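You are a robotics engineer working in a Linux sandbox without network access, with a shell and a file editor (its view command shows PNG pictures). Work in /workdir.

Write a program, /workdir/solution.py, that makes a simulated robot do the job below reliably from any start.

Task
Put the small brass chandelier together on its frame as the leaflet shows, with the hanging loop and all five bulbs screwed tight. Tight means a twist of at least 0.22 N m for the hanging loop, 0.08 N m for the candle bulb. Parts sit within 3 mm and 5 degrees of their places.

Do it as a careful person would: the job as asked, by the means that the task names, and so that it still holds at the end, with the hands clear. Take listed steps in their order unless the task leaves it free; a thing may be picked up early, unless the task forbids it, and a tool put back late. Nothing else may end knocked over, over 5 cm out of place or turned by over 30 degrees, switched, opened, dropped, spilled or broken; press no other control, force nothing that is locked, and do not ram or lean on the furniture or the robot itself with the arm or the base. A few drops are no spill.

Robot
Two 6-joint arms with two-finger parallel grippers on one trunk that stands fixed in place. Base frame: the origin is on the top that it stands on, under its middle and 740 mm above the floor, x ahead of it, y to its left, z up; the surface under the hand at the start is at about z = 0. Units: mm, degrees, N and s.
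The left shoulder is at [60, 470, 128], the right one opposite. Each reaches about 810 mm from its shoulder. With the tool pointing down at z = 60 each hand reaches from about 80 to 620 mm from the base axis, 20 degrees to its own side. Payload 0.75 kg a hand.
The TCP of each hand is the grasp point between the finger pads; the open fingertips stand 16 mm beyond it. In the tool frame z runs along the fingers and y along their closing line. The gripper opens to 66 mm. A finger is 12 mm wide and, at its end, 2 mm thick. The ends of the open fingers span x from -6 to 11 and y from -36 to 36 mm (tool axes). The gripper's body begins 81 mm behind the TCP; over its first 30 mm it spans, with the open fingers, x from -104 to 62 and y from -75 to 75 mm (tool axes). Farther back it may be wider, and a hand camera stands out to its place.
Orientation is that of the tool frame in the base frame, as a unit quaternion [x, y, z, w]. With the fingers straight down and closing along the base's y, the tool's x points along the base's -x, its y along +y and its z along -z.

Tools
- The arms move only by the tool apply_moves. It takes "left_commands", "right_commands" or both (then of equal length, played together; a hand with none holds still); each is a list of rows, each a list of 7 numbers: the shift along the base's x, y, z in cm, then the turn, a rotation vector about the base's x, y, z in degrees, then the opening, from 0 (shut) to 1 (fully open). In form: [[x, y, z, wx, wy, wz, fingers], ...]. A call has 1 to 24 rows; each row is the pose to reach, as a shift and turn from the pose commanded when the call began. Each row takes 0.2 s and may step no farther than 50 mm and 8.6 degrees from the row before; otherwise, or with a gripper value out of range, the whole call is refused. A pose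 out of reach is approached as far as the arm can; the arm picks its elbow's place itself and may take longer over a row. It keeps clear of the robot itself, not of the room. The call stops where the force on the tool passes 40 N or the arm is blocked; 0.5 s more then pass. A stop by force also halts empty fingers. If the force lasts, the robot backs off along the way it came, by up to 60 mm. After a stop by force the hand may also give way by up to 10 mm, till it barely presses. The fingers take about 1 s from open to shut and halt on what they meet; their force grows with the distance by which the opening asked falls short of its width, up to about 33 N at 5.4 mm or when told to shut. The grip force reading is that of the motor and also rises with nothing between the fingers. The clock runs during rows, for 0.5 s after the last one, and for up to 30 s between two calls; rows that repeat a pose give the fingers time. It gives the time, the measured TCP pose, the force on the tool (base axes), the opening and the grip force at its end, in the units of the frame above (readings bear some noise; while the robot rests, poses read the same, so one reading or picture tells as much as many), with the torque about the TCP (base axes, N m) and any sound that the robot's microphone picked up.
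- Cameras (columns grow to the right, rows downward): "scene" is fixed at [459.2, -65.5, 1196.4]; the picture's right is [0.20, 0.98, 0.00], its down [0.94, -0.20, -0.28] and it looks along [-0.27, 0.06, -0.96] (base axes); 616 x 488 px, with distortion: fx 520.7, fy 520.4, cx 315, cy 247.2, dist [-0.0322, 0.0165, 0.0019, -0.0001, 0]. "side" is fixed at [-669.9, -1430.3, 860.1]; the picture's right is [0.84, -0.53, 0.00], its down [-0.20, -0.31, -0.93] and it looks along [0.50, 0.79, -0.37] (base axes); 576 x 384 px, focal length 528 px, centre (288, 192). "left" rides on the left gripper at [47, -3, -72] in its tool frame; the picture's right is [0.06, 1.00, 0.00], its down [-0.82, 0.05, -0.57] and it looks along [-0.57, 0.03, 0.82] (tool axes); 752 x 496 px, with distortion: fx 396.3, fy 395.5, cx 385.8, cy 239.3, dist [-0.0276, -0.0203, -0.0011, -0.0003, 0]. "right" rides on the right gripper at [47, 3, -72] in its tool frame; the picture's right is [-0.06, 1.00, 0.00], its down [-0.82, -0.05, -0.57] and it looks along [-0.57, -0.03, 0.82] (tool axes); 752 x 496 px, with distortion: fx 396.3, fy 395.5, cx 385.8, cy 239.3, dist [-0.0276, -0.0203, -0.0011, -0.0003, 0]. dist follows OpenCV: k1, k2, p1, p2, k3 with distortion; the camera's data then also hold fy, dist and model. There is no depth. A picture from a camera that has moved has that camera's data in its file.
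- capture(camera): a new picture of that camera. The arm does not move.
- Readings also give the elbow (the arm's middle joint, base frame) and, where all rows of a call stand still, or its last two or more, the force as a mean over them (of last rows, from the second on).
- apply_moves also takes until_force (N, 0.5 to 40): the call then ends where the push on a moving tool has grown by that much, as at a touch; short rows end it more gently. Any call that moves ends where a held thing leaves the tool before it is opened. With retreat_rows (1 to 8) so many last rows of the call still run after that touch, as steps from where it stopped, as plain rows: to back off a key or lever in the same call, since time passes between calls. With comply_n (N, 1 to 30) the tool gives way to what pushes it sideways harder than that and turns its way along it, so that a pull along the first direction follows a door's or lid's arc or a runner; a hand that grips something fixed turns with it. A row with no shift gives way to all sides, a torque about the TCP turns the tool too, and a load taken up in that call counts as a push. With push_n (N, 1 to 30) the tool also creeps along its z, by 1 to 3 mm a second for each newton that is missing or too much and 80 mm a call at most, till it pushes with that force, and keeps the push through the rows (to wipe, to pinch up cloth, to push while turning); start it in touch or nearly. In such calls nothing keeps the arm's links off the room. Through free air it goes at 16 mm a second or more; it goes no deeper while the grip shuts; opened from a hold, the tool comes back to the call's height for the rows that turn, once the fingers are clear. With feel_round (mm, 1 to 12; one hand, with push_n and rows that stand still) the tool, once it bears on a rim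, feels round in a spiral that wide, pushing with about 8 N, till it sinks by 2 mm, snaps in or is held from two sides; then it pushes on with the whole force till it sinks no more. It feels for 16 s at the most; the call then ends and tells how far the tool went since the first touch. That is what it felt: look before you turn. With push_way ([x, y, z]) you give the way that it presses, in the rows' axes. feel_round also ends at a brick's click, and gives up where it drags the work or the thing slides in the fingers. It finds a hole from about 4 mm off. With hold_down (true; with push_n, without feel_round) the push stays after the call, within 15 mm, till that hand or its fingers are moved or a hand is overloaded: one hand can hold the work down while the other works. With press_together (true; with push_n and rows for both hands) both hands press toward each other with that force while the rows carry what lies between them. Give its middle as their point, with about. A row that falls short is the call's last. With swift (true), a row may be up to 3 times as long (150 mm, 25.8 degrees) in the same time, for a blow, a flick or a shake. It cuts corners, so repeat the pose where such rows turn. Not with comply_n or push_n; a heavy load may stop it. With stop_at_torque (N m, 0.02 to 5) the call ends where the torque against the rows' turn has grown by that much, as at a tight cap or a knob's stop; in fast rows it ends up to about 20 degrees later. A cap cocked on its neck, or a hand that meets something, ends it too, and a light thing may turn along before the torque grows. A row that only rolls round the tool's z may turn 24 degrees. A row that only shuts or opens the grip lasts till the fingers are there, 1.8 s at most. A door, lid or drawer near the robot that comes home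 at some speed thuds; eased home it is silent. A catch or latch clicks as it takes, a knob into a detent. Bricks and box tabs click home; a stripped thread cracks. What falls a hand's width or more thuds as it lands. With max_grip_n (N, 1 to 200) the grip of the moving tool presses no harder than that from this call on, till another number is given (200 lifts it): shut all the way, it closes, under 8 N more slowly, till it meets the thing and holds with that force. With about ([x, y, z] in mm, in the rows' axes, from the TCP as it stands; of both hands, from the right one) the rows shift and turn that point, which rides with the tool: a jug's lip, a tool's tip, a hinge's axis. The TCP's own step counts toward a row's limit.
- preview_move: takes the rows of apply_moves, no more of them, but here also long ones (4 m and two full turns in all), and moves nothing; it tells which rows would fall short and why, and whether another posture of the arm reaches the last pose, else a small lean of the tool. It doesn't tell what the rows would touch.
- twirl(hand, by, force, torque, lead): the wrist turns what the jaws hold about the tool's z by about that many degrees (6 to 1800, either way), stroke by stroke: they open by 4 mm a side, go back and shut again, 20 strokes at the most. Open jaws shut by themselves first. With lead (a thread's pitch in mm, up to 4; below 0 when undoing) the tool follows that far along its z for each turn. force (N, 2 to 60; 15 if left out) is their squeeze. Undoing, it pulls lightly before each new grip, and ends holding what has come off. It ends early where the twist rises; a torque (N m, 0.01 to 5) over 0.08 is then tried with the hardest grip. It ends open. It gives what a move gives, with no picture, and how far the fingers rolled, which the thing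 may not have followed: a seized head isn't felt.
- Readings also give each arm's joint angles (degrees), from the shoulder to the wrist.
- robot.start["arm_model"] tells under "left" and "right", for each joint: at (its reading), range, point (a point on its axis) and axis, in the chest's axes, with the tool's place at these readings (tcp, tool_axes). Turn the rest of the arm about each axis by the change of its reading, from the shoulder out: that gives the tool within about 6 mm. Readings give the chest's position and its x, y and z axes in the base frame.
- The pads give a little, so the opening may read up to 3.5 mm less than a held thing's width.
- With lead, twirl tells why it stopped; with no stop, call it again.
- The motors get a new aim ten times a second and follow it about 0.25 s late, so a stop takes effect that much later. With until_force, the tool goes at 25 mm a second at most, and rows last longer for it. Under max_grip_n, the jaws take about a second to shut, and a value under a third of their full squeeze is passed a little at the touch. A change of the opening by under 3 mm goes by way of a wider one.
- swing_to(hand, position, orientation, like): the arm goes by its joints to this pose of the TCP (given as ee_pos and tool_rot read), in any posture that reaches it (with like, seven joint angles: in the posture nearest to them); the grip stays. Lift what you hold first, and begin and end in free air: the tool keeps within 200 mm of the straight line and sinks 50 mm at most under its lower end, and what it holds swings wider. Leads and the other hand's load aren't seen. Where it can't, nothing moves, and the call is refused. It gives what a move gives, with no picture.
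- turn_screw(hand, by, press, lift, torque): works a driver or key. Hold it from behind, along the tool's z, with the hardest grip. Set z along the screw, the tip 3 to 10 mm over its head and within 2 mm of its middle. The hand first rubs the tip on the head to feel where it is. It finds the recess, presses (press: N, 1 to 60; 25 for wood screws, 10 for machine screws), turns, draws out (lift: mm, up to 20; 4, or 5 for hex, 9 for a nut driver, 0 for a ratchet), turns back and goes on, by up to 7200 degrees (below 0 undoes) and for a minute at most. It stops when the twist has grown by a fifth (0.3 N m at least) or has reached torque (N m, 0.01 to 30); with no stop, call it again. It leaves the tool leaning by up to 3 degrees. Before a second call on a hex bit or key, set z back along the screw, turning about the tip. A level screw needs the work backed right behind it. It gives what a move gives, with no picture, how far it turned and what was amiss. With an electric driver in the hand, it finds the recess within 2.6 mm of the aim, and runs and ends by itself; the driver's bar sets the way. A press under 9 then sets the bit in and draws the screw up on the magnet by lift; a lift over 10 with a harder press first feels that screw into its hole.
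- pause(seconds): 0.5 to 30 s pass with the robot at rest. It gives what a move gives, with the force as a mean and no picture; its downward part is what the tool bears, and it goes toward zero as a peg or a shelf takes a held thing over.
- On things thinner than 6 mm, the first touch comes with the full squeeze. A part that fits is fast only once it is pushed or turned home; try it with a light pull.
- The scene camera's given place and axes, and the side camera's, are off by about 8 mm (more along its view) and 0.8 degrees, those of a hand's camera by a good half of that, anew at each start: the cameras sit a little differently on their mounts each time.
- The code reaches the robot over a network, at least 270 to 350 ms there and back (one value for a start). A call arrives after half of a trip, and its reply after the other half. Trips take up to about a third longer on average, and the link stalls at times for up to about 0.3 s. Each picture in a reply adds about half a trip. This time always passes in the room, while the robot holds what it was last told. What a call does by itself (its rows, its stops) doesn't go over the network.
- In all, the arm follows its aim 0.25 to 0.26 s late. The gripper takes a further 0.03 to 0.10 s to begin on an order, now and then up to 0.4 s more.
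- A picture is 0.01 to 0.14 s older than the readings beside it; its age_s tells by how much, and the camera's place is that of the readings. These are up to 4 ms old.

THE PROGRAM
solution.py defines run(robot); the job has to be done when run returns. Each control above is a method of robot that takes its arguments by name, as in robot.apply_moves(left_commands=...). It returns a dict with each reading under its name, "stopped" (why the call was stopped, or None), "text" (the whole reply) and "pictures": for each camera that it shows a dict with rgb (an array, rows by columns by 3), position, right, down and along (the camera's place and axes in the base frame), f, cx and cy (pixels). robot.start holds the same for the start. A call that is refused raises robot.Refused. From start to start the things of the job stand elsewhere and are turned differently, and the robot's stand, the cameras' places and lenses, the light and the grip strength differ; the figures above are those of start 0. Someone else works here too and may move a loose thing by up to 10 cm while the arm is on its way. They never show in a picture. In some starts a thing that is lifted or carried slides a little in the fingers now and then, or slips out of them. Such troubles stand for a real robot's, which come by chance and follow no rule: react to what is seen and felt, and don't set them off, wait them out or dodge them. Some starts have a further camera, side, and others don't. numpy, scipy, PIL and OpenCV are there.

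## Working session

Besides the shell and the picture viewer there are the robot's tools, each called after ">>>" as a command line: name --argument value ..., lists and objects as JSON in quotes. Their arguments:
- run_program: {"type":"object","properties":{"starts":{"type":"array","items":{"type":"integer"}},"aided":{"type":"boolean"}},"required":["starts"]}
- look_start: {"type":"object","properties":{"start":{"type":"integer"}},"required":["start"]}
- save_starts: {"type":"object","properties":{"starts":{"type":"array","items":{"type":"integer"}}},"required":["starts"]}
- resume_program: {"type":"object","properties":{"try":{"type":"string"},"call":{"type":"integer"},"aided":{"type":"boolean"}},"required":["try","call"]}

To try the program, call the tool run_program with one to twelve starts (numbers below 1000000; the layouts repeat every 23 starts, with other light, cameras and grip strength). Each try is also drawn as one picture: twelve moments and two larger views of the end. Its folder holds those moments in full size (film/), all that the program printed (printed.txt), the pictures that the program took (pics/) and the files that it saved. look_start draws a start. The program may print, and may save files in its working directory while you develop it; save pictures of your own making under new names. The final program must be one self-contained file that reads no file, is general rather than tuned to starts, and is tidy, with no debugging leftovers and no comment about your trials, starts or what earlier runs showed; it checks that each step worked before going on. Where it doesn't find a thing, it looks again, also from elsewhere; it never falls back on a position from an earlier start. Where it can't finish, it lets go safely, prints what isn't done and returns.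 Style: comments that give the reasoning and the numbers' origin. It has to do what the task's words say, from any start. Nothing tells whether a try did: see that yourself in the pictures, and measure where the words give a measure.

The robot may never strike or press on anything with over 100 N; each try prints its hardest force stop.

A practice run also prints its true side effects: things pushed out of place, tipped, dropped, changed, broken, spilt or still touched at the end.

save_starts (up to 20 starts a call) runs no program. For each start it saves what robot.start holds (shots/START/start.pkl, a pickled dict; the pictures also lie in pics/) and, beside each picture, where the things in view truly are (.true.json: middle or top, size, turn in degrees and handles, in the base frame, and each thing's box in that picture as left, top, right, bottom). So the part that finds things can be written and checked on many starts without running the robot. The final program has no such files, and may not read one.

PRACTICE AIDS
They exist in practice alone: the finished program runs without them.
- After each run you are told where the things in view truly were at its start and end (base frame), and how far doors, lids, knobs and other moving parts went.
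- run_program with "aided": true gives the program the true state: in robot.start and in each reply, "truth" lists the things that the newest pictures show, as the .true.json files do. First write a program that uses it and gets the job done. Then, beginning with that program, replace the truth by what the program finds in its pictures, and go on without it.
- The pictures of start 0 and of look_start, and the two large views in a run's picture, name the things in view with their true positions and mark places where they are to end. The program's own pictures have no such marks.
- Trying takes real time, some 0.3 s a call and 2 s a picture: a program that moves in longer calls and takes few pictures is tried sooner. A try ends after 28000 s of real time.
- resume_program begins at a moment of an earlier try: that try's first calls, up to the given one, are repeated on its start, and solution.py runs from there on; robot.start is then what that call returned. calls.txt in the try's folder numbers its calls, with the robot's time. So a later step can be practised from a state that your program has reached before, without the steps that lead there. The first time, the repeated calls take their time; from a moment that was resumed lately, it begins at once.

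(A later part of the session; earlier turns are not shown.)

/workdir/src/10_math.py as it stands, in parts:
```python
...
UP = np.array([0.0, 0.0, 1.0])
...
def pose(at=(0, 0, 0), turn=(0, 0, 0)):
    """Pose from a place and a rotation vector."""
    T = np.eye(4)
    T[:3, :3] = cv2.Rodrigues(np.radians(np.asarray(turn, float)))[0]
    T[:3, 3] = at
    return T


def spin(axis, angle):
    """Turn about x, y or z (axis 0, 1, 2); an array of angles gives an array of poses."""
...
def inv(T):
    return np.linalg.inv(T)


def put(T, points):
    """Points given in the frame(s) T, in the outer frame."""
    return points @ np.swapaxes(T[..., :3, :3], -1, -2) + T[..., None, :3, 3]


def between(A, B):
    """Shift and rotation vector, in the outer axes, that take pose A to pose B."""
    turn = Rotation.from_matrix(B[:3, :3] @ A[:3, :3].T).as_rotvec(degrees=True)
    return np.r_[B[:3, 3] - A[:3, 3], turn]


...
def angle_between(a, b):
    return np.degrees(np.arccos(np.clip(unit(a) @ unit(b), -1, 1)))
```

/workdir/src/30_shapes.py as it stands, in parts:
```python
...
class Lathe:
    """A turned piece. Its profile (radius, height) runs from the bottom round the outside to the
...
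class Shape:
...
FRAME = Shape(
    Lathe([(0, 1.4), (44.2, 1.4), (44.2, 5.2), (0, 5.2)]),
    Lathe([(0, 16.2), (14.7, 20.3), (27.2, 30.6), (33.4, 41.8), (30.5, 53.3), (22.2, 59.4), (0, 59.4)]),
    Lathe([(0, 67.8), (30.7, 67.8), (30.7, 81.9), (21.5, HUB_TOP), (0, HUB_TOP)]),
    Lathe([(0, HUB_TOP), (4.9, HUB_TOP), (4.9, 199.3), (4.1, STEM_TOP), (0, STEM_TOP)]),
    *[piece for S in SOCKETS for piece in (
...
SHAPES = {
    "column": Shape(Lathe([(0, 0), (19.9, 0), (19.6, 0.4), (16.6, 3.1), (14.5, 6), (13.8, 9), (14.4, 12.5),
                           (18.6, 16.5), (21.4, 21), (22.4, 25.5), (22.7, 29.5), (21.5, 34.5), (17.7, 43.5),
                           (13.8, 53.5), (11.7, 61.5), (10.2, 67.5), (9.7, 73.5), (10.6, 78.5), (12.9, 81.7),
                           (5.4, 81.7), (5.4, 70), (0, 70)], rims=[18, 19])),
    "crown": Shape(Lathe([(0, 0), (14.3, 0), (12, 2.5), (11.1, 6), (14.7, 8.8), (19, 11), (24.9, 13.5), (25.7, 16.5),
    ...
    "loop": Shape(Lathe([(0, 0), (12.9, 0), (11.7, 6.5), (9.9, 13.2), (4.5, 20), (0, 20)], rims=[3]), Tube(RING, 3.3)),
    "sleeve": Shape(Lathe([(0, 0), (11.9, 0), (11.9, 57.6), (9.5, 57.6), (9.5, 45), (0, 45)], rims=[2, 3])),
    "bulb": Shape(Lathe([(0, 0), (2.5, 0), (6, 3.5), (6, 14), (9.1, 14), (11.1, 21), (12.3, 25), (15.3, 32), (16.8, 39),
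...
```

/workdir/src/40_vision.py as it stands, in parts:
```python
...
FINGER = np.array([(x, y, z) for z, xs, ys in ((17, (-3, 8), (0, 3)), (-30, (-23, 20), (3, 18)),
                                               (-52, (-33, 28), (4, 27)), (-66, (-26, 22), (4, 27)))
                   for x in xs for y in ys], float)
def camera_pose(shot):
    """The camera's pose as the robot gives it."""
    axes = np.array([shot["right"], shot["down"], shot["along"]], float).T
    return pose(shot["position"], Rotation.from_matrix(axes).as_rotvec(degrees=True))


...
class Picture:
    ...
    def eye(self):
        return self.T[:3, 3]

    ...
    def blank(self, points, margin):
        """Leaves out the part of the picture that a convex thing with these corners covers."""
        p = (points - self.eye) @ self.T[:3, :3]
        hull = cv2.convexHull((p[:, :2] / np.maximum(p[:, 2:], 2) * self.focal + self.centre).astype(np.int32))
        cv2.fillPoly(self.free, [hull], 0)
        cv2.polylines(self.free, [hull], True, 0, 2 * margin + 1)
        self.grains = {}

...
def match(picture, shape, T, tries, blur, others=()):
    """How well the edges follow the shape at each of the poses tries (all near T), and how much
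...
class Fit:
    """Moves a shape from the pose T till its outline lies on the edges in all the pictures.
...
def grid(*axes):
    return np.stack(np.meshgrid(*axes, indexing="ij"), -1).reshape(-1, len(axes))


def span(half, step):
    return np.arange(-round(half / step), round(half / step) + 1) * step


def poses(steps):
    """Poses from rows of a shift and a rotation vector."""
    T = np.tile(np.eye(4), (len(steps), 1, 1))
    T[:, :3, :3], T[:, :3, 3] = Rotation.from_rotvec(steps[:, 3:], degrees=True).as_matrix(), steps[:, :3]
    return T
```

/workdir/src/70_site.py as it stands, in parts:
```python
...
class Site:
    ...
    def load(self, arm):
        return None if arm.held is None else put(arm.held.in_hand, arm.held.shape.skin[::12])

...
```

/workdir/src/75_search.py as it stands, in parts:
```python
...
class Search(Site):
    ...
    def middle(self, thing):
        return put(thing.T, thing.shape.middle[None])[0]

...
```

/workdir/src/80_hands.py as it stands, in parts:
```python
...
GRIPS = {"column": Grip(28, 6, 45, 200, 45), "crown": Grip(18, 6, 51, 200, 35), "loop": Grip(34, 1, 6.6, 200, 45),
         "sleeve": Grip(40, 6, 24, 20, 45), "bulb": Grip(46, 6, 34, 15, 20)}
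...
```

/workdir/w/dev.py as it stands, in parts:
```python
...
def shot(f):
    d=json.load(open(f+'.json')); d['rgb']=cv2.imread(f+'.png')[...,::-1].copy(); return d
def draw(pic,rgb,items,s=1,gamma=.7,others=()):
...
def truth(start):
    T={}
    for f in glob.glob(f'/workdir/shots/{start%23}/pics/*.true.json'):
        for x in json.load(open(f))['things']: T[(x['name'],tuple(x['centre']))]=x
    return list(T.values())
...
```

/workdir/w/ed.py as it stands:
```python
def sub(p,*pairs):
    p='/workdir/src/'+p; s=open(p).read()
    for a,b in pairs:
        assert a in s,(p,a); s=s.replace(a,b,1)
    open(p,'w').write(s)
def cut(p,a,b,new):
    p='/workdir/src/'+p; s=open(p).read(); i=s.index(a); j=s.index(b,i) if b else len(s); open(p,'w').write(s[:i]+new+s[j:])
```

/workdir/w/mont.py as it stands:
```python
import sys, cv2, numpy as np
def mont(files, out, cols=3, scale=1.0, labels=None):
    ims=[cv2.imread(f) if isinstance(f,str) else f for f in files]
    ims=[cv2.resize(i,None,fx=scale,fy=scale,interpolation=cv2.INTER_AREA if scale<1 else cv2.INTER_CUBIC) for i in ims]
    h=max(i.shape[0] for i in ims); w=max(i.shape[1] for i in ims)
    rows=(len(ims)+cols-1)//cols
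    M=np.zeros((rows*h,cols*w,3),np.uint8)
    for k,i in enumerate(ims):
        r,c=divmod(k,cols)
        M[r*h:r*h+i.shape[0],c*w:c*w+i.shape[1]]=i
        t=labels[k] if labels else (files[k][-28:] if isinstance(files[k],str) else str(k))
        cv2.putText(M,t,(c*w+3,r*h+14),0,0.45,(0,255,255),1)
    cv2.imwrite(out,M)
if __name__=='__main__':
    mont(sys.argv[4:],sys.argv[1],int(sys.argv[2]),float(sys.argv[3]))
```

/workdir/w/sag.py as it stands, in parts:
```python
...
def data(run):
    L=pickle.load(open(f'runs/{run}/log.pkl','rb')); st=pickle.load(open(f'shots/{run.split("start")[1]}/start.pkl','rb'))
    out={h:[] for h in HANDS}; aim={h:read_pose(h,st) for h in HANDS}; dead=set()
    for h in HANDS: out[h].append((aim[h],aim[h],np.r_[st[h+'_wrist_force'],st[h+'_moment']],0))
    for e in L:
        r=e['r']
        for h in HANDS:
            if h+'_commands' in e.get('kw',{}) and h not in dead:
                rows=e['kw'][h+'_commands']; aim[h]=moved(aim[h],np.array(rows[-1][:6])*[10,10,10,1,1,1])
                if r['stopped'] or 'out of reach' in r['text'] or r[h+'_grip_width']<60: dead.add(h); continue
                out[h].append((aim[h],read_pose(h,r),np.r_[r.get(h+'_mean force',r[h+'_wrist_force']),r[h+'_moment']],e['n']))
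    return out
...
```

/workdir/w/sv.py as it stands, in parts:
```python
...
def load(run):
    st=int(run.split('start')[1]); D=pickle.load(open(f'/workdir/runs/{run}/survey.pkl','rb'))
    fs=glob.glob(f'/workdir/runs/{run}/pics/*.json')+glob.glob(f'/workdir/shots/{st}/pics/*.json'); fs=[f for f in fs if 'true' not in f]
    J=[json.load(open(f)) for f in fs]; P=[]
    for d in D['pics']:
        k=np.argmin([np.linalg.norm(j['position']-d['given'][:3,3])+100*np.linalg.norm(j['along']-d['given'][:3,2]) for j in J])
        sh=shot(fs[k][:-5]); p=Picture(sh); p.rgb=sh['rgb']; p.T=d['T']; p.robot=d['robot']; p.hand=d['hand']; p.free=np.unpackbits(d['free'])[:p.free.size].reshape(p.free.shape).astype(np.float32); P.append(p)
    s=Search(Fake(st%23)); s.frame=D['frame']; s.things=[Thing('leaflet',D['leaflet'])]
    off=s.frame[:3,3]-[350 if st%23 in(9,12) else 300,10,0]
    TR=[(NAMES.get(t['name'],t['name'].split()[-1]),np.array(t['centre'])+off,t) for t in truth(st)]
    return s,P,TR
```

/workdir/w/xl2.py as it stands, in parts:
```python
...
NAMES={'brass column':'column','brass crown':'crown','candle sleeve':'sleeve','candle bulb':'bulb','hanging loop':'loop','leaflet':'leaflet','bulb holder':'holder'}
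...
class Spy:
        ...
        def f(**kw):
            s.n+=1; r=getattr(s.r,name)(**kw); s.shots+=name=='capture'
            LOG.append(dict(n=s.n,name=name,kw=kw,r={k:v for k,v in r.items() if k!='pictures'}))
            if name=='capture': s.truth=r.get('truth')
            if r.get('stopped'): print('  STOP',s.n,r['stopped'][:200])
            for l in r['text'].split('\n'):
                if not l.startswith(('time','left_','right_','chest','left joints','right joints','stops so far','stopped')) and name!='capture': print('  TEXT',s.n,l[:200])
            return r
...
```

```bash
cd /workdir; awk '$1<392 || $1=="TEXT" || $1=="STOP"' runs/025_start0/printed.txt | grep -vE "shut \S+ \[.*\] \[|swept|found|not " | sed -n 1,135p | cut -c1-170; python3 - <<'E'
import sys; sys.path.insert(0,'/workdir/w')
from dev import *
for s in range(23): print(s,[(t['centre'],t.get('yaw',t.get('turn'))) for t in truth(s) if t['name']=='leaflet'][:1],end='; ')
E
```

```text
27 frame [303.4  12.1   0. ] [1, 1, 1, 1, 1, 1, 1, 1, 1, 1, 1, 1] 
27 leaflet 0.29 [ 551.7 -281.6] -89.59 576 0.7 
58 holder [ 293.9 -270.7   -0.1] 725 0.38 
58 GRIP column left [382.1 131.   -0.4] yaw,pitch,placing (-30.0 30.0 17.15) score 28.97 
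61  spot [-0.2  0.3 -0.4  0.2  0.3 -0. ] 201 0.94 [k0] est-truth [ 3.2  3.2 -0.9] tilt 0
63  spot [-0.1 -0.2  0.6  0.   0.1 -0. ] 263 0.89 [k1] est-truth [ 3.1  3.  -0.3] tilt 0
66  shut 42.5 [ 2.3 -0.3  0.9  0.   0.1  0.2] 
68  held [-2.8  2.5 -0.1 -0.  -0.5  0.4] 226 0.73 [k2] est-truth [ 2.4  3.2 -0. ] tilt 1
71  held [-0.   0.2  0.7  0.  -0.5 -0.2] 250 0.85 [k3] est-truth [ 3.1  2.2 -1. ] tilt 1
71  local [-0. -0. -0. -0.  0. -0.] 364 0.9 [k4]
76    over [ 0.  -0.   3.5] tilt [ 0.1 -0.1] F [-1.5  2.1 -2. ] w 42.5 
77    down [ 1.6 -0.3 -8.3] tilt [0.  0.3] F [ 0.7 -2.2 -0.6] w 42.5 
78    home [   1.4   -1.3 -116.3] tilt [-0.3  0.4] F [-0.6  0.1  6. ] w 42.3 
82  spot [-0.6  0.2 -0.8  0.   0.2 -0. ] 151 0.93 [k5] est-truth [ 2.8  2.3 -0.7] tilt 0
82 DONE column [ -0.6   0.2  -0.8  -0.2   0.2 -97.5] 
82 GRIP crown left [373.2 383.9  -0.1] yaw,pitch,placing (-127.5 35.0 21.5) score 35.47 
85  spot [ 0.3  0.2  0.4 -0.5  0.5  0. ] 114 0.96 [k6] est-truth [ 2.6  3.2 -0.1] tilt 0
87  spot [ 0.1  0.4 -0.1  0.3 -0.2 -0. ] 227 0.9 [k7] est-truth [ 2.6  3.6 -0.2] tilt 0
91  shut 52.5 [ 0.3 -0.2 -0.2 -0.1 -0.  -0.3] 
93  held [-2.2  2.1  1.1  0.   0.2 -0. ] 200 0.81 [k8] est-truth [ 2.4  3.2 -0.5] tilt 0
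96  held [-0.   0.1  0.1 -0.1 -0.4  0.5] 202 0.82 [k9] est-truth [ 3.6  2.4 -0.5] tilt 0
96  local [0.1 0.1 0.2 0.  0.  0. ] 373 0.86 [k10]
101    over [-0.5  0.3  4. ] tilt [ 0.1 -0.2] F [ 1.4 -1.9 -0.7] w 52.5 
102    down [-1.  -0.8  1. ] tilt [-0.4  1.1] F [ 3.1 -3.1  5.5] w 52.5 
  STOP 103 stopped in row 2 (left hand): it sank and bears again, or is held from two sides; the commanded pose is now the measured one
  TEXT 103 the left tool went since the first touch: [2.0, -1.9, -34.6]
104    felt [  1.2  -3.  -33.4] tilt [-0.6  2.1] F [ 1.2 -1.   1.7] w 52.5 
105    home [  0.9  -2.3 -33.8] tilt [-0.   0.4] F [-2.3  1.   1.2] w 52.5 
109  spot [ 0.7  1.1  0.5 -0.5 -0.  -0. ] 105 0.85 [k11] est-truth [3.9 2.4 0.1] tilt 0
109 DONE crown [  0.7   1.1   0.5  -0.4  -0.2 -52.5] 
109 GRIP hanging loop left [315.2 316.3  -0. ] yaw,pitch,placing (-180 45.0 21.3) score 42.8 
112  spot [ 0.4  1.1  0.  -0.1 -0.2  3.8] 125 0.9 [k12] est-truth [ 2.5  3.4 -0.7] tilt 0
114  spot [-0.4 -0.6 -0.3 -0.2  0.3  0.8] 255 0.79 [k13] est-truth [ 2.3  2.9 -1. ] tilt 0
119  shut 6.0 [-0.3 -1.   0.6 -0.1 -0.3 -0.1] 
121  held [-0.5  1.6 -0.5 -1.4 -0.4  0. ] 216 0.78 [k14] est-truth [ 2.6  2.7 -0.6] tilt 0
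124  held [ 0.2  0.1  0.2 -0.1  0.  -0.4] 218 0.78 [k15] est-truth [ 2.7  2.  -0.5] tilt 1
124  local [-0.1 -0.   0.1  0.1  0.  -0. ] 108 0.86 [k16]
130    over [-0.4 -0.6  5.6] tilt [0.1 0.1] F [-0.3 -1.1 -1.6] w 6.0 
131    down [ 0.8 -0.3 -0.8] tilt [-0.8  0.5] F [-0.1 -2.4  6.9] w 6.0 
  TEXT 132 the left tool went since the first touch: [0.0, 0.1, -0.5]
132    felt [ 1.3 -1.  -1.2] tilt [-1.2  1.5] F [-1.1 -0.6  6.8] w 6.0 
134    turned [ 1.7 -2.1 -1.1] tilt [-1.8  1.1] F [ 4.4 -8.   7.1] w 6.0 
135    pulled [ 1.4 -1.2 -0.7] tilt [-1.3 -0.6] F [  7.  -15.2  -4.6] w 6.0 
138  stroke 165.0 left 15.0 45 
141  spot [-0.1  0.7 -0.4  0.1 -0.  -1.4] 115 0.61 [k17] est-truth [ 3.2  2.9 -1.2] tilt 0
143  spot [ 0.3  1.2  0.7 -0.3 -0.3 -0.7] 254 0.72 [k18] est-truth [ 3.3  4.2 -0.6] tilt 0
  STOP 225 stopped in row 11 (left hand): the torque grew by the amount asked; the commanded pose is now the measured one
227    try 3 [ 4. 16. 24.] 6.6 -2.37 
228    try 6 [ 7. -7. 55.] 7.1 -5.17 
232  spot [-0.3  0.5  0.1 -0.1 -0.   1.1] 140 0.51 [k19] est-truth [ 2.9  2.8 -1.3] tilt 0
232 DONE hanging loop [ -0.3   0.5   0.1  -0.1  -0.1 -59.5] 
232 GRIP sleeve 1 right [ 70.3 193.   -0.1] yaw,pitch,placing (112.5 45.0 21.1) score 41.19 
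236  spot [ 0.2 -1.1 -0.9  0.1  0.   0. ] 115 0.99 [k20] est-truth [ 3.5  0.8 -1.1] tilt 0
238  spot [-0.3  0.4 -0.1 -1.  -0.3 -0. ] 272 0.94 [k21] est-truth [ 3.   1.7 -1.3] tilt 0
240  shut 23.2 [0.4 1.1 1.1 1.3 0.1 0.2] 
242  held [-0.7 -0.4  0.9  0.1  0.7 -0.5] 193 0.81 [k22] est-truth [ 2.5  1.6 -0.6] tilt 1
246  held [-0.3  0.   0.7  0.   1.  -0. ] 113 0.66 [k23] est-truth [ 2.6  4.4 -0.8] tilt 2
246  local [-0.1  0.1  0.1 -0.1 -0.   0. ] 262 0.87 [k24]
247    over [0.2 0.2 3.9] tilt [0.1 0.1] F [1.1 0.4 1.6] w 23.2 
248    down [ 0.1  1.8 -7.2] tilt [ 0.2 -0.2] F [-0.6 -1.1  1. ] w 23.1 
249    home [ -0.4   2.  -58.7] tilt [-0.1 -0.6] F [-4.2 -4.5  5.2] w 23.1 
253  spot [-0.4 -1.3  0.1  0.  -0.1  0. ] 107 0.98 [k25] est-truth [ 2.8  1.2 -1.1] tilt 0
253 DONE sleeve 1 [ -0.4  -1.3   0.2   0.1  -0.1 -45. ] 
253 GRIP sleeve 2 left [299.7 244.3  -0.1] yaw,pitch,placing (-150.0 45.0 21.02) score 42.52 
257  spot [ 1.3  0.7 -0.5 -0.   0.1  0. ] 125 0.91 [k26] est-truth [ 4.1  3.  -0.9] tilt 0
259  spot [-2.3 -1.7 -1.4  0.2 -0.8 -0. ] 286 0.8 [k27] est-truth [ 1.4  1.2 -2.2] tilt 0
263  shut 23.1 [-0.4 -0.3  0.4 -0.  -0.2  0.2] 
265  held [-2.7  1.9  2.   0.   2.9 -0.1] 226 0.74 [k28] est-truth [ 0.3  1.2 -1.7] tilt 0
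269  held [ 0.4  0.1 -0.3 -0.   0.1 -0. ] 227 0.7 [k29] est-truth [ 5.7  0.9 -1.7] tilt 3
269  local [ 0.   0.1 -0.1  0.  -0.   0. ] 162 0.8 [k30]
273    over [-0.   0.4  3.9] tilt [0.1 0.1] F [ 0.4 -6.9 -0.2] w 23.1 
274    down [ 1.3 -0.8 -3.6] tilt [-0.2  0.8] F [ 1.5 -1.7  1.3] w 23.1 
275    home [  3.2  -3.2 -46.1] tilt [-0.9  2.1] F [ 3.5 -9.5  4.8] w 23.1 
277  held [-0.1 -0.  -0.4 -0.1 -0.3  0.5] 227 0.77 [k31] est-truth [ 4.9  1.1 -1.7] tilt 2
277  local [ 0.   0.1  0.   0.1 -0.   0. ] 149 0.8 [k32]
283    over [3.  1.9 5.7] tilt [-0.2 -0.3] F [-0.7  6.1 -1.4] w 23.1 
284    down [ 1.7 -0.8 -6.7] tilt [-0.2  0.2] F [ 0.4 -2.4  1.5] w 23.1 
285    home [  2.5  -2.1 -55.8] tilt [-0.2  0.8] F [ 1.7 -4.2  2.5] w 23.1 
289  spot [-0.3 -0.2 -0.4  0.1 -0.1 -0. ] 114 0.88 [k33] est-truth [ 3.5  2.2 -1.6] tilt 0
289 DONE sleeve 2 [ -0.3  -0.2  -0.4  -0.2  -0.1 157.5] 
289 GRIP sleeve 3 left [192.3 305.4  -0. ] yaw,pitch,placing (-127.5 45.0 21.06) score 42.32 
292  spot [ 0.7  1.2 -0.5 -0.2  0.1  0. ] 116 0.99 [k34] est-truth [ 3.1  3.7 -0.8] tilt 0
294  spot [-1.2 -2.3 -1.3  0.6 -0.2 -0. ] 286 0.62 [k35] est-truth [ 1.7  1.1 -2. ] tilt 0
297  shut 23.0 [-1.  -0.5 -0.6 -0.3  0.2 -0.1] 
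299  held [-2.2  1.2  0.2 -0.   1.3  0.3] 162 0.93 [k36] est-truth [ 2.6  1.9 -0.1] tilt 0
302  held [-0.  -0.1  2.   0.   0.6 -0.2] 224 0.67 [k37] est-truth [ 2.3  0.7 -2.1] tilt 1
302  local [ 0.   0.   0.1  0.  -0.   0. ] 672 0.84 [k38]
308    over [-0.2 -0.   2.3] tilt [0.2 0.1] F [ 1.3 -1.  -0.6] w 23.0 
309    down [ 0.8 -0.5 -1.8] tilt [-0.   0.7] F [ 1.5  1.  10.7] w 23.0 
  STOP 310 stopped in row 2 (left hand): it sank and bears again, or is held from two sides; the commanded pose is now the measured one
  TEXT 310 the left tool went since the first touch: [-1.1, -5.2, -57.5]
311    felt [ -0.2  -4.9 -59.7] tilt [-0.2 -0.5] F [-0.2 -0.1  0.1] w 23.0 
312    home [ -0.8  -4.9 -59.3] tilt [0.  0.7] F [ 9.1 -7.3  3.4] w 23.2 
316  spot [ 0.1  1.8  0.2  0.1  0.  -0. ] 117 0.85 [k39] est-truth [ 3.9  4.2 -1. ] tilt 0
316 DONE sleeve 3 [  0.1   1.8   0.2   0.1   0.1 -82.5] 
316 GRIP sleeve 4 left [137.6 311.9  -0.1] yaw,pitch,placing (15.0 45.0 21.09) score 41.82 
320  spot [-1.2 -0.5 -0.7 -0.  -0.2 -0. ] 121 0.95 [k40] est-truth [ 1.4  1.4 -1. ] tilt 0
322  spot [ 2.2  0.8 -1.2  0.  -0.1 -0. ] 286 0.64 [k41] est-truth [ 3.6  2.2 -2.2] tilt 0
  TEXT 323 left hand out of reach, approached as far as the arm can: row 1 (row 1: the arm would meet the robot's body; short by 6.0 mm and 0.0 degrees)
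  TEXT 325 left hand out of reach, approached as far as the arm can: row 1 (row 1: the arm would meet the robot's body; short by 9.0 mm and 1.0 degrees)
  TEXT 327 left hand out of reach, approached as far as the arm can: row 1 (row 1: the arm would meet the robot's body; short by 7.0 mm and 1.0 degrees)
  TEXT 329 left hand out of reach, approached as far as the arm can: row 1 (row 1: the arm would meet the robot's body; short by 8.0 mm and 1.0 degrees)
  TEXT 331 left hand out of reach, approached as far as the arm can: row 1 (row 1: the arm would meet the robot's body; short by 8.0 mm and 1.0 degrees)
334  shut 23.3 [-1.9 -0.9  3.2  0.2 -0.2 -0. ] 
336  held [-2.   1.3  1.9 -0.1  4.3  0.5] 234 0.75 [k42] est-truth [ 4.9  2.6 -1.3] tilt 0
339  held [ 1.  -0.   0.8 -0.   0.6  0.3] 228 0.67 [k43] est-truth [ 2.6 -0.3 -0. ] tilt 7
339  local [ 0.2 -0.1  0.   0.  -0.  -0. ] 86 0.72 [k44]
345    over [-0.1 -1.   5.1] tilt [-0.2  0.3] F [ 0.9 -3.2 -1. ] w 23.0 
346    down [ 1.1 -1.4 -5.1] tilt [-0.4  0.6] F [ 0.5 -1.1  1.4] w 23.0 
347    home [ -1.4  -6.3 -54.4] tilt [0.2 1.4] F [ 0.8 -8.5  4.4] w 23.0 
351  spot [ 0.7  0.9  0.2 -0.1  0.1  0. ] 106 0.86 [k45] est-truth [ 3.9  2.9 -1. ] tilt 0
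351 DONE sleeve 4 [  0.7   0.9   0.2  -0.2   0.1 -15. ] 
351 GRIP sleeve 5 left [224.7 455.3  -0.1] yaw,pitch,placing (75.0 45.0 21.08) score 41.34 
355  spot [-0.1 -0.5 -1.2  0.  -0.   0. ] 117 0.86 [k46] est-truth [ 1.6  1.8 -1.5] tilt 0
  TEXT 356 left hand out of reach, approached as far as the arm can: row 5 (row 5: the arm would meet the robot's body; short by 11.0 mm and 0.0 degrees)
358  spot [ 0.5  1.  -0.1  0.4 -0.1  0. ] 281 0.85 [k47] est-truth [ 2.   2.6 -1.6] tilt 0
  TEXT 359 left hand out of reach, approached as far as the arm can: row 1 (row 1: the arm would meet the robot's body; short by 14.0 mm and 1.0 degrees)
  TEXT 361 left hand out of reach, approached as far as the arm can: row 1 (row 1: the arm would meet the robot's body; short by 13.0 mm and 1.0 degrees)
  TEXT 363 left hand out of reach, approached as far as the arm can: row 1 (row 1: the arm would meet the robot's body; short by 12.0 mm and 1.0 degrees)
  TEXT 365 left hand out of reach, approached as far as the arm can: row 1 (row 1: the arm would meet the robot's body; short by 12.0 mm and 1.0 degrees)
  TEXT 367 left hand out of reach, approached as far as the arm can: row 1 (row 1: the arm would meet the robot's body; short by 8.0 mm and 0.0 degrees)
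370  shut 23.5 [-2.1 -0.5  3.9  0.3  0.1  0.2] 
372  held [-3.3  3.6 -3.9 -0.1  1.9  0.4] 224 0.81 [k48] est-truth [2.1 2.8 3.7] tilt 1
376  held [ 3.   0.1  4.6  0.   0.8 -0.2] 226 0.8 [k49] est-truth [ 2.   1.2 -1.2] tilt 2
376  local [ 0.1 -0.   0.1  0.   0.  -0. ] 241 0.86 [k50]
381    over [-0.1  0.3  3.8] tilt [0.2 0.1] F [ 0.6 -0.2 -1.4] w 23.3 
382    down [ 0.6 -1.2 -1.2] tilt [-0.2  0.6] F [-1.9  3.5 10.6] w 23.3 
  STOP 383 stopped in row 2 (left hand): it sank and bears again, or is held from two sides; the commanded pose is now the measured one
  TEXT 383 the left tool went since the first touch: [0.9, 1.7, -10.2]
384    felt [  1.3  -0.8 -11.6] tilt [-0.4  1.9] F [-1.  -0.  -0.6] w 23.3 
385    home [ -1.   -4.6 -59.5] tilt [0.2 0.7] F [ 1.3 -2.2  8. ] w 23.0 
389  spot [ 0.8  1.2  0.1 -0.2  0.2  0. ] 110 0.89 [k51] est-truth [ 4.1  4.2 -1.1] tilt 0
389 DONE sleeve 5 [  0.8   1.2   0.1  -0.2   0.2 -15. ] 
389 GRIP bulb 1 right [ 324.2 -316.3    8. ] yaw,pitch,placing (90.0 50.0 13.61) score 35.11 
  STOP 472 stopped in row 3 (left hand): the torque grew by the amount asked; the commanded pose is now the measured one
0 [([547.0, -286.0, 133.0], -90.0)]; 1 [([541.0, -263.0, 133.0], -92.0)]; 2 [([526.0, -257.0, 133.0], -96.0)]; 3 [([541.0, -288.0, 133.0], -87.0)]; 4 [([525.0, -285.0, 133.0], -97.0)]; 5 [([536.0, -262.0, 133.0], -98.0)]; 6 [([513.0, -296.0, 133.0], -89.0)]; 7 [([436.0, -280.0, 133.0], -78.0)]; 8 [([546.0, -247.0, 133.0], -86.0)]; 9 [([563.0, -288.0, 133.0], -89.0)]; 10 [([547.0, -251.0, 133.0], -91.0)]; 11 [([517.0, -238.0, 133.0], -98.0)]; 12 [([594.0, -196.0, 133.0], -91.0)]; 13 [([481.0, -244.0, 133.0], -99.0)]; 14 [([547.0, -206.0, 133.0], -87.0)]; 15 [([457.0, -236.0, 133.0], -77.0)]; 16 [([525.0, -234.0, 133.0], -99.0)]; 17 [([476.0, -222.0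, 133.0], -109.0)]; 18 [([513.0, -288.0, 133.0], -92.0)]; 19 [([552.0, -263.0, 133.0], -89.0)]; 20 [([536.0, -259.0, 133.0], -98.0)]; 21 [([557.0, -287.0, 133.0], -88.0)]; 22 [([487.0, -187.0, 133.0], -107.0)]; 
```

```bash
cd /workdir; export OMP_NUM_THREADS=1; ls runs/025_start0/pics | head -5; ls runs/025_start0/pics | wc -l; cat w/mont.py; cat > w/kp.py <<'E'
# kp.py run k k k ... : draws kept pictures with their fits
from dev import *
def kept(run):
    K=pickle.load(open(f'/workdir/runs/{run}/kept.pkl','rb'))
    fs=[f for f in sorted(glob.glob(f'/workdir/runs/{run}/pics/*.json')) if 'true' not in f]; J=[json.load(open(f)) for f in fs]
    def get(k):
        d=K[k]; i=np.argmin([np.linalg.norm(j['position']-d['given'][:3,3])+100*np.linalg.norm(j['along']-d['given'][:3,2]) for j in J])
        sh=shot(fs[i][:-5]); p=Picture(sh); p.rgb=sh['rgb']; p.T=d['T']; p.file=fs[i]
        for side in (-1,1): p.blank(put(d['tool'],(FINGER+[0,d['width']/2,0])*[1,side,1]),4)
        return p,d
    return K,get
if __name__=='__main__':
    K,get=kept(sys.argv[1]); ims=[]
    for k in sys.argv[2:]:
        p,d=get(int(k)); im=draw(p,p.rgb,[(SHAPES.get(d['kind'],FRAME),d['fit'])]); cv2.putText(im,k+d['tag'][:60],(5,15),0,.5,(255,255,255)); ims.append(im)
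    if len(ims)%2: ims.append(ims[0]*0)
    cv2.imwrite('/tmp/a.png',np.vstack([np.hstack(ims[i:i+2]) for i in range(0,len(ims),2)]))
E
python3 w/kp.py 025_start0 41 42 43 28
```

```text
000_left.json
000_left.png
000_right.json
000_right.png
000_scene.json
212
import sys, cv2, numpy as np
def mont(files, out, cols=3, scale=1.0, labels=None):
    ims=[cv2.imread(f) if isinstance(f,str) else f for f in files]
    ims=[cv2.resize(i,None,fx=scale,fy=scale,interpolation=cv2.INTER_AREA if scale<1 else cv2.INTER_CUBIC) for i in ims]
    h=max(i.shape[0] for i in ims); w=max(i.shape[1] for i in ims)
    rows=(len(ims)+cols-1)//cols
    M=np.zeros((rows*h,cols*w,3),np.uint8)
    for k,i in enumerate(ims):
        r,c=divmod(k,cols)
        M[r*h:r*h+i.shape[0],c*w:c*w+i.shape[1]]=i
        t=labels[k] if labels else (files[k][-28:] if isinstance(files[k],str) else str(k))
        cv2.putText(M,t,(c*w+3,r*h+14),0,0.45,(0,255,255),1)
    cv2.imwrite(out,M)
if __name__=='__main__':
    mont(sys.argv[4:],sys.argv[1],int(sys.argv[2]),float(sys.argv[3]))
```

View /tmp/a.png

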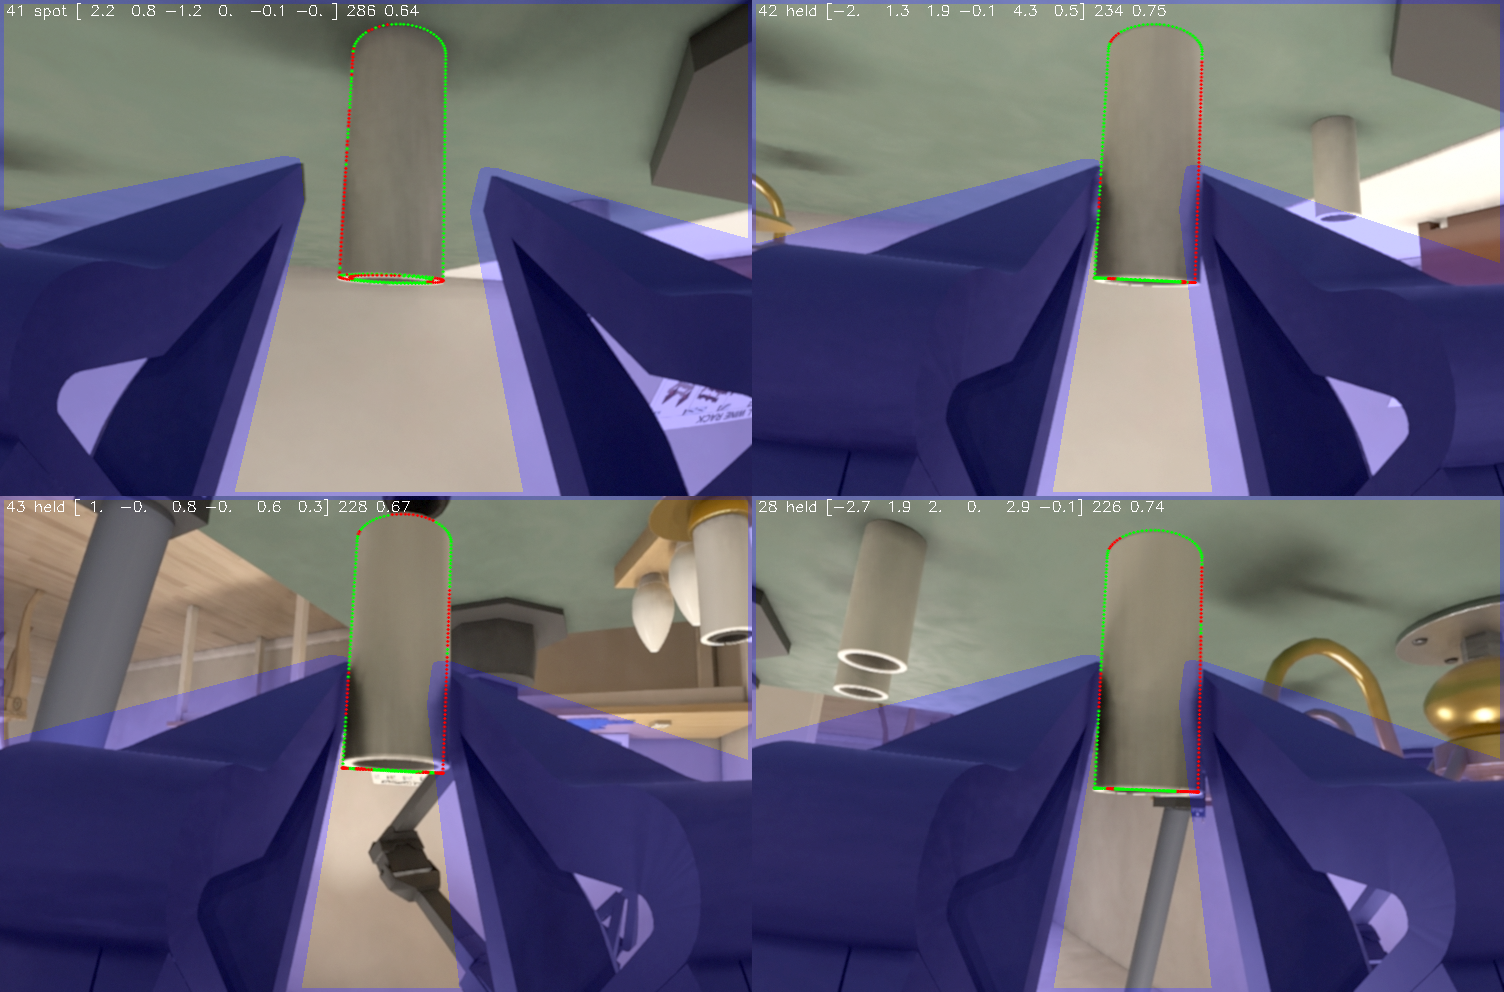

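```bash
cd /workdir; export OMP_NUM_THREADS=1; cat > /tmp/t10.py <<'E'
import sys; sys.path.insert(0,'/workdir/w')
from kp import *
print([t['size'] for t in truth(0) if t['name'] in NAMES])
S=[]
for run in ('025_start0','025_start19'):
    K,get=kept(run)
    S+=[get(k) for k,d in enumerate(K) if d['kind']=='sleeve' and np.linalg.norm(d['T'][:3,3]-d['fit'][:3,3])<125][:26]
print(len(S))
for r in (11.9,12.05,12.2,12.35):
  for ri in (9.5,10,10.5):
    sh=Shape(Lathe([(0,0),(r,0),(r,58),(ri,58),(ri,45),(0,45)],rims=[2,3])); F=[Fit([p],sh,d['fit'],d['fit']@pose([0,0,29]),[3,3,3,3,3,1],(5,4,3,3,2)) for p,d in S]
    print(r,ri,np.mean([f.share for f in F]).round(3))
E
python3 /tmp/t10.py
```

```text
[[47.0, 47.0, 82.0], [54.0, 54.0, 24.0], [24.0, 24.0, 57.0], [24.0, 24.0, 57.0], [24.0, 24.0, 57.0], [24.0, 24.0, 57.0], [24.0, 24.0, 57.0], [40.0, 27.0, 54.0], [34.0, 34.0, 88.0], [34.0, 34.0, 88.0], [34.0, 34.0, 88.0], [34.0, 34.0, 88.0], [34.0, 34.0, 88.0]]
28
11.9 9.5 0.796
11.9 10 0.803
11.9 10.5 0.805
12.05 9.5 0.821
12.05 10 0.824
12.05 10.5 0.828
12.2 9.5 0.839
12.2 10 0.841
12.2 10.5 0.842
12.35 9.5 0.804
12.35 10 0.801
12.35 10.5 0.805
```

```bash
cd /workdir; export OMP_NUM_THREADS=1; python3 - <<'E'
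import sys; sys.path.insert(0,'w')
from ed import *
sub('30_shapes.py',("(11.9, 0), (11.9, 57.6), (9.5, 57.6), (9.5, 45), (0, 45)","(12.05, 0), (12.05, 57.4), (10, 57.4), (10, 45), (0, 45)"))
E
cat > /tmp/t11.py <<'E'
import sys,re; sys.path.insert(0,'/workdir/w')
from kp import *
run='025_start0'; K,get=kept(run); L={l['n']:l for l in pickle.load(open(f'runs/{run}/log.pkl','rb'))}
def measure(picture,shape,guess,pivot):
    fits=[]
    shifts=pivot@poses(grid(span(6,1.5),span(3,1.5),span(6,1.5),[0],[0],[0]))@inv(pivot)
    for T in pivot@spin(1,span(16,4))@inv(pivot)@guess:
        T=(shifts@T)[match(picture,shape,T,shifts@T,2.5)[0].argmax()]
        fit=Fit([picture],shape,T,pivot,[3,1.5,3,1,2,3],(8,6,4,3,3),guess=T)
        step=between(np.eye(4),inv(pivot)@fit.T@inv(guess)@pivot)
        fits.append((fit.share-0.01*np.linalg.norm(step),fit,step))
    return fits
for k,d in enumerate(K):
    if 'held' not in d['tag']: continue
    p,d=get(k); st=np.array(re.search(r'\[(.*?)\]',d['tag']).group(1).split(),float); kind=d['kind']; shape=SHAPES[kind]
    pivot=d['tool']@pose([1,0,GRIPS[kind].depth]); guess=pivot@inv(pose(st[:3],st[3:]))@inv(pivot)@d['fit']
    t0=time.time(); fits=measure(p,shape,guess,pivot); _,f,step=max(fits,key=lambda x:x[0])
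    c=put(f.T,shape.middle[None])[0]; t=min([t for t in L[d['n']]['r']['truth'] if NAMES.get(t['name'])==kind],key=lambda t:np.linalg.norm(t['centre']-c))
    print(k,kind,'old',st[[0,2,4]],'new',step[[0,2,4]].round(1),round(f.share,2),'err',(c-t['centre']-[3,2.5,-.7]).round(1),'tilt est',round(angle_between(f.T[:3,2],UP),1),'old',round(angle_between(d['fit'][:3,2],UP),1),'true',t['tilt'],'|',' '.join(f'{s[4]:.0f}:{ff.share:.2f}' for _,ff,s in fits),round(time.time()-t0,2))
E
python3 /tmp/t11.py
```

```text
2 column old [-2.8 -0.1 -0.5] new [-2.7  0.3 -1.5] 0.88 err [-0.6  0.8  0.3] tilt est 0.3 old 1.1 true 1 | -16:0.30 -11:0.24 -4:0.65 -1:0.88 -1:0.82 0:0.73 4:0.44 11:0.24 16:0.22 0.51
3 column old [-0.   0.7 -0.5] new [-0.   0.7 -0.4] 0.87 err [ 0.1 -0.3 -0.2] tilt est 0.8 old 0.9 true 1 | -16:0.29 -11:0.37 -7:0.54 -3:0.46 -0:0.87 1:0.70 4:0.58 11:0.37 14:0.31 0.59
8 crown old [-2.2  1.1  0.2] new [-2.1  0.9  0.3] 0.83 err [-0.1  0.7  0.3] tilt est 0.5 old 0.7 true 0 | -16:0.15 -12:0.23 -8:0.31 -1:0.61 0:0.80 0:0.83 8:0.43 12:0.33 15:0.36 0.49
9 crown old [-0.   0.1 -0.4] new [ 0.1  0.  -0. ] 0.87 err [0.8 0.  0.2] tilt est 0.3 old 0.3 true 0 | -16:0.33 -12:0.32 -8:0.46 -1:0.83 -0:0.80 -0:0.87 6:0.46 10:0.37 16:0.35 0.55
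14 loop old [-0.5 -0.5 -0.4] new [ 1.3 -2.1 -6.9] 0.7 err [ 0.   1.6 -0.1] tilt est 7.4 old 1.2 true 0 | -16:0.55 -11:0.59 -7:0.70 -4:0.51 0:0.50 4:0.59 9:0.56 11:0.59 16:0.49 0.54
15 loop old [0.2 0.2 0. ] new [ 0.2  0.3 -0.1] 0.77 err [-0.2 -0.6  0.1] tilt est 0.3 old 0.4 true 1 | -16:0.57 -11:0.58 -7:0.63 -2:0.75 -0:0.77 4:0.71 6:0.67 11:0.57 14:0.59 0.47
22 sleeve old [-0.7  0.9  0.7] new [-1.2  2.   1.1] 0.89 err [-0.7  0.1 -0.5] tilt est 2.4 old 2.1 true 1 | -15:0.41 -11:0.37 -6:0.56 -1:0.83 1:0.89 4:0.80 7:0.70 11:0.41 15:0.48 0.46
23 sleeve old [-0.3  0.7  1. ] new [ 0.7 -0.5 -1.9] 0.83 err [-0.3  1.1 -0.1] tilt est 2.0 old 0.9 true 2 | -15:0.39 -11:0.46 -6:0.63 -2:0.83 -1:0.70 4:0.79 7:0.75 12:0.54 16:0.48 0.45
28 sleeve old [-2.7  2.   2.9] new [-0.8 -1.2 -2.8] 0.83 err [-0.7 -0.1 -0.1] tilt est 2.0 old 3.7 true 0 | -16:0.38 -12:0.45 -7:0.49 -3:0.83 1:0.76 4:0.85 8:0.77 11:0.63 15:0.56 0.45
29 sleeve old [ 0.4 -0.3  0.1] new [ 1.4 -1.7 -3.7] 0.83 err [ 2.  -0.8 -0.7] tilt est 3.5 old 0.3 true 3 | -15:0.46 -10:0.55 -5:0.79 -4:0.83 0:0.73 4:0.70 7:0.61 12:0.58 16:0.51 0.43
31 sleeve old [-0.1 -0.4 -0.3] new [-1.4  1.1  3.4] 0.81 err [ 2.9 -2.2 -1.3] tilt est 3.2 old 0.5 true 2 | -16:0.39 -11:0.52 -9:0.51 -2:0.78 -0:0.78 3:0.81 8:0.62 11:0.60 15:0.57 0.46
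36 sleeve old [-2.2  0.2  1.3] new [-2.8  2.2  2.5] 0.96 err [-1.3 -1.9 -0.4] tilt est 3.0 old 1.8 true 0 | -16:0.44 -11:0.46 -7:0.58 -2:0.89 -2:0.82 3:0.96 7:0.74 12:0.66 15:0.61 0.45
37 sleeve old [-0.   2.   0.6] new [ 0.8  0.3 -2.3] 0.87 err [-0.  -0.6 -0.8] tilt est 2.0 old 0.9 true 1 | -15:0.44 -12:0.46 -8:0.46 -2:0.87 0:0.74 2:0.79 8:0.62 11:0.56 15:0.51 0.43
42 sleeve old [-2.   1.9  4.3] new [-0.3 -0.6 -0.5] 0.92 err [ 0.1 -0.1 -0. ] tilt est 0.4 old 4.4 true 0 | -15:0.43 -11:0.50 -8:0.55 -0:0.92 -0:0.90 4:0.83 6:0.76 11:0.66 15:0.62 0.43
43 sleeve old [1.  0.8 0.6] new [ 3.2  0.1 -4.3] 0.89 err [ 0.2 -2.2 -0.2] tilt est 4.5 old 0.5 true 7 | -14:0.59 -9:0.65 -6:0.77 -4:0.89 1:0.71 4:0.66 8:0.58 11:0.59 15:0.59 0.45
48 sleeve old [-3.3 -3.9  1.9] new [-1.5 -0.1  4. ] 0.85 err [-0.9  1.3  0.4] tilt est 3.1 old 1.3 true 1 | -15:0.34 -12:0.43 -8:0.44 -2:0.58 -0:0.76 4:0.85 8:0.80 12:0.67 15:0.56 0.48
49 sleeve old [3.  4.6 0.8] new [2.9 4.4 0.8] 0.89 err [-0.9 -1.3 -0.4] tilt est 0.9 old 0.8 true 2 | -15:0.49 -11:0.51 -8:0.52 -2:0.88 1:0.89 4:0.75 7:0.69 12:0.52 16:0.51 0.45
54 bulb old [ 1.4  0.7 -2.2] new [ 1.3  0.6 -1.7] 0.86 err [ 0.3 -0.1  0.4] tilt est 2.2 old 2.7 true 1 | -15:0.45 -11:0.45 -7:0.54 -3:0.83 -2:0.86 1:0.76 7:0.54 11:0.39 15:0.39 0.67
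55 bulb old [ 0.1 -0.   0.5] new [0.1 0.  0.4] 0.9 err [-0.   0.1 -0.4] tilt est 1.5 old 1.5 true 3 | -16:0.26 -11:0.55 -8:0.60 -2:0.86 0:0.90 1:0.87 6:0.67 11:0.48 15:0.32 0.56
62 bulb old [ 0.6  0.2 -1.5] new [ 0.5  0.2 -1.3] 0.84 err [ 0.3 -0.5 -0.5] tilt est 1.7 old 1.9 true 0 | -15:0.34 -11:0.42 -7:0.42 -3:0.58 -1:0.84 0:0.78 7:0.56 11:0.45 15:0.37 0.49
63 bulb old [-0.2 -0.2  1. ] new [ 0.3 -0.3 -0.9] 0.82 err [ 0.  -0.8  0. ] tilt est 0.9 old 1.0 true 2 | -17:0.41 -11:0.39 -7:0.42 -1:0.82 0:0.80 2:0.77 7:0.48 12:0.44 16:0.34 0.38
70 bulb old [-0.1 -0.6 -0.3] new [-0.1 -0.6 -0.3] 0.89 err [ 0.9 -0.6  0.4] tilt est 0.9 old 0.9 true 0 | -17:0.47 -11:0.42 -7:0.45 -1:0.79 -0:0.89 1:0.80 8:0.35 12:0.31 16:0.26 0.48
71 bulb old [-0.   0.1  0.2] new [0.  0.1 0.2] 0.96 err [ 0.1 -0.2  0.8] tilt est 0.3 old 0.3 true 1 | -16:0.51 -12:0.44 -7:0.45 -1:0.83 0:0.96 1:0.67 6:0.52 11:0.39 16:0.40 0.46
78 bulb old [ 0.5 -0.8 -0.2] new [ 0.5 -0.8 -0.2] 0.93 err [ 1.1 -0.5  0.1] tilt est 1.0 old 1.1 true 0 | -16:0.52 -12:0.46 -8:0.50 -1:0.91 -0:0.93 0:0.79 6:0.51 12:0.33 16:0.32 0.5
79 bulb old [-0.2  0.3  0.4] new [-0.2  0.3  0.4] 0.93 err [-0.  -0.4  0.5] tilt est 0.3 old 0.3 true 0 | -17:0.44 -12:0.42 -8:0.42 -4:0.49 0:0.93 1:0.79 8:0.37 10:0.31 15:0.31 0.48
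86 bulb old [ 0.3 -0.8 -0.4] new [ 0.1 -0.3 -0.3] 0.87 err [ 1.3 -0.8  0.3] tilt est 1.0 old 1.3 true 1 | -16:0.52 -11:0.44 -8:0.44 -1:0.81 -0:0.87 1:0.81 7:0.44 12:0.53 15:0.45 0.47
87 bulb old [-0.1  0.3  0.3] new [-0.1  0.3  0.3] 0.92 err [ 0.6 -0.1  0. ] tilt est 0.4 old 0.4 true 1 | -16:0.42 -12:0.45 -8:0.47 -1:0.72 0:0.92 1:0.90 7:0.45 12:0.19 16:0.19 0.31
```

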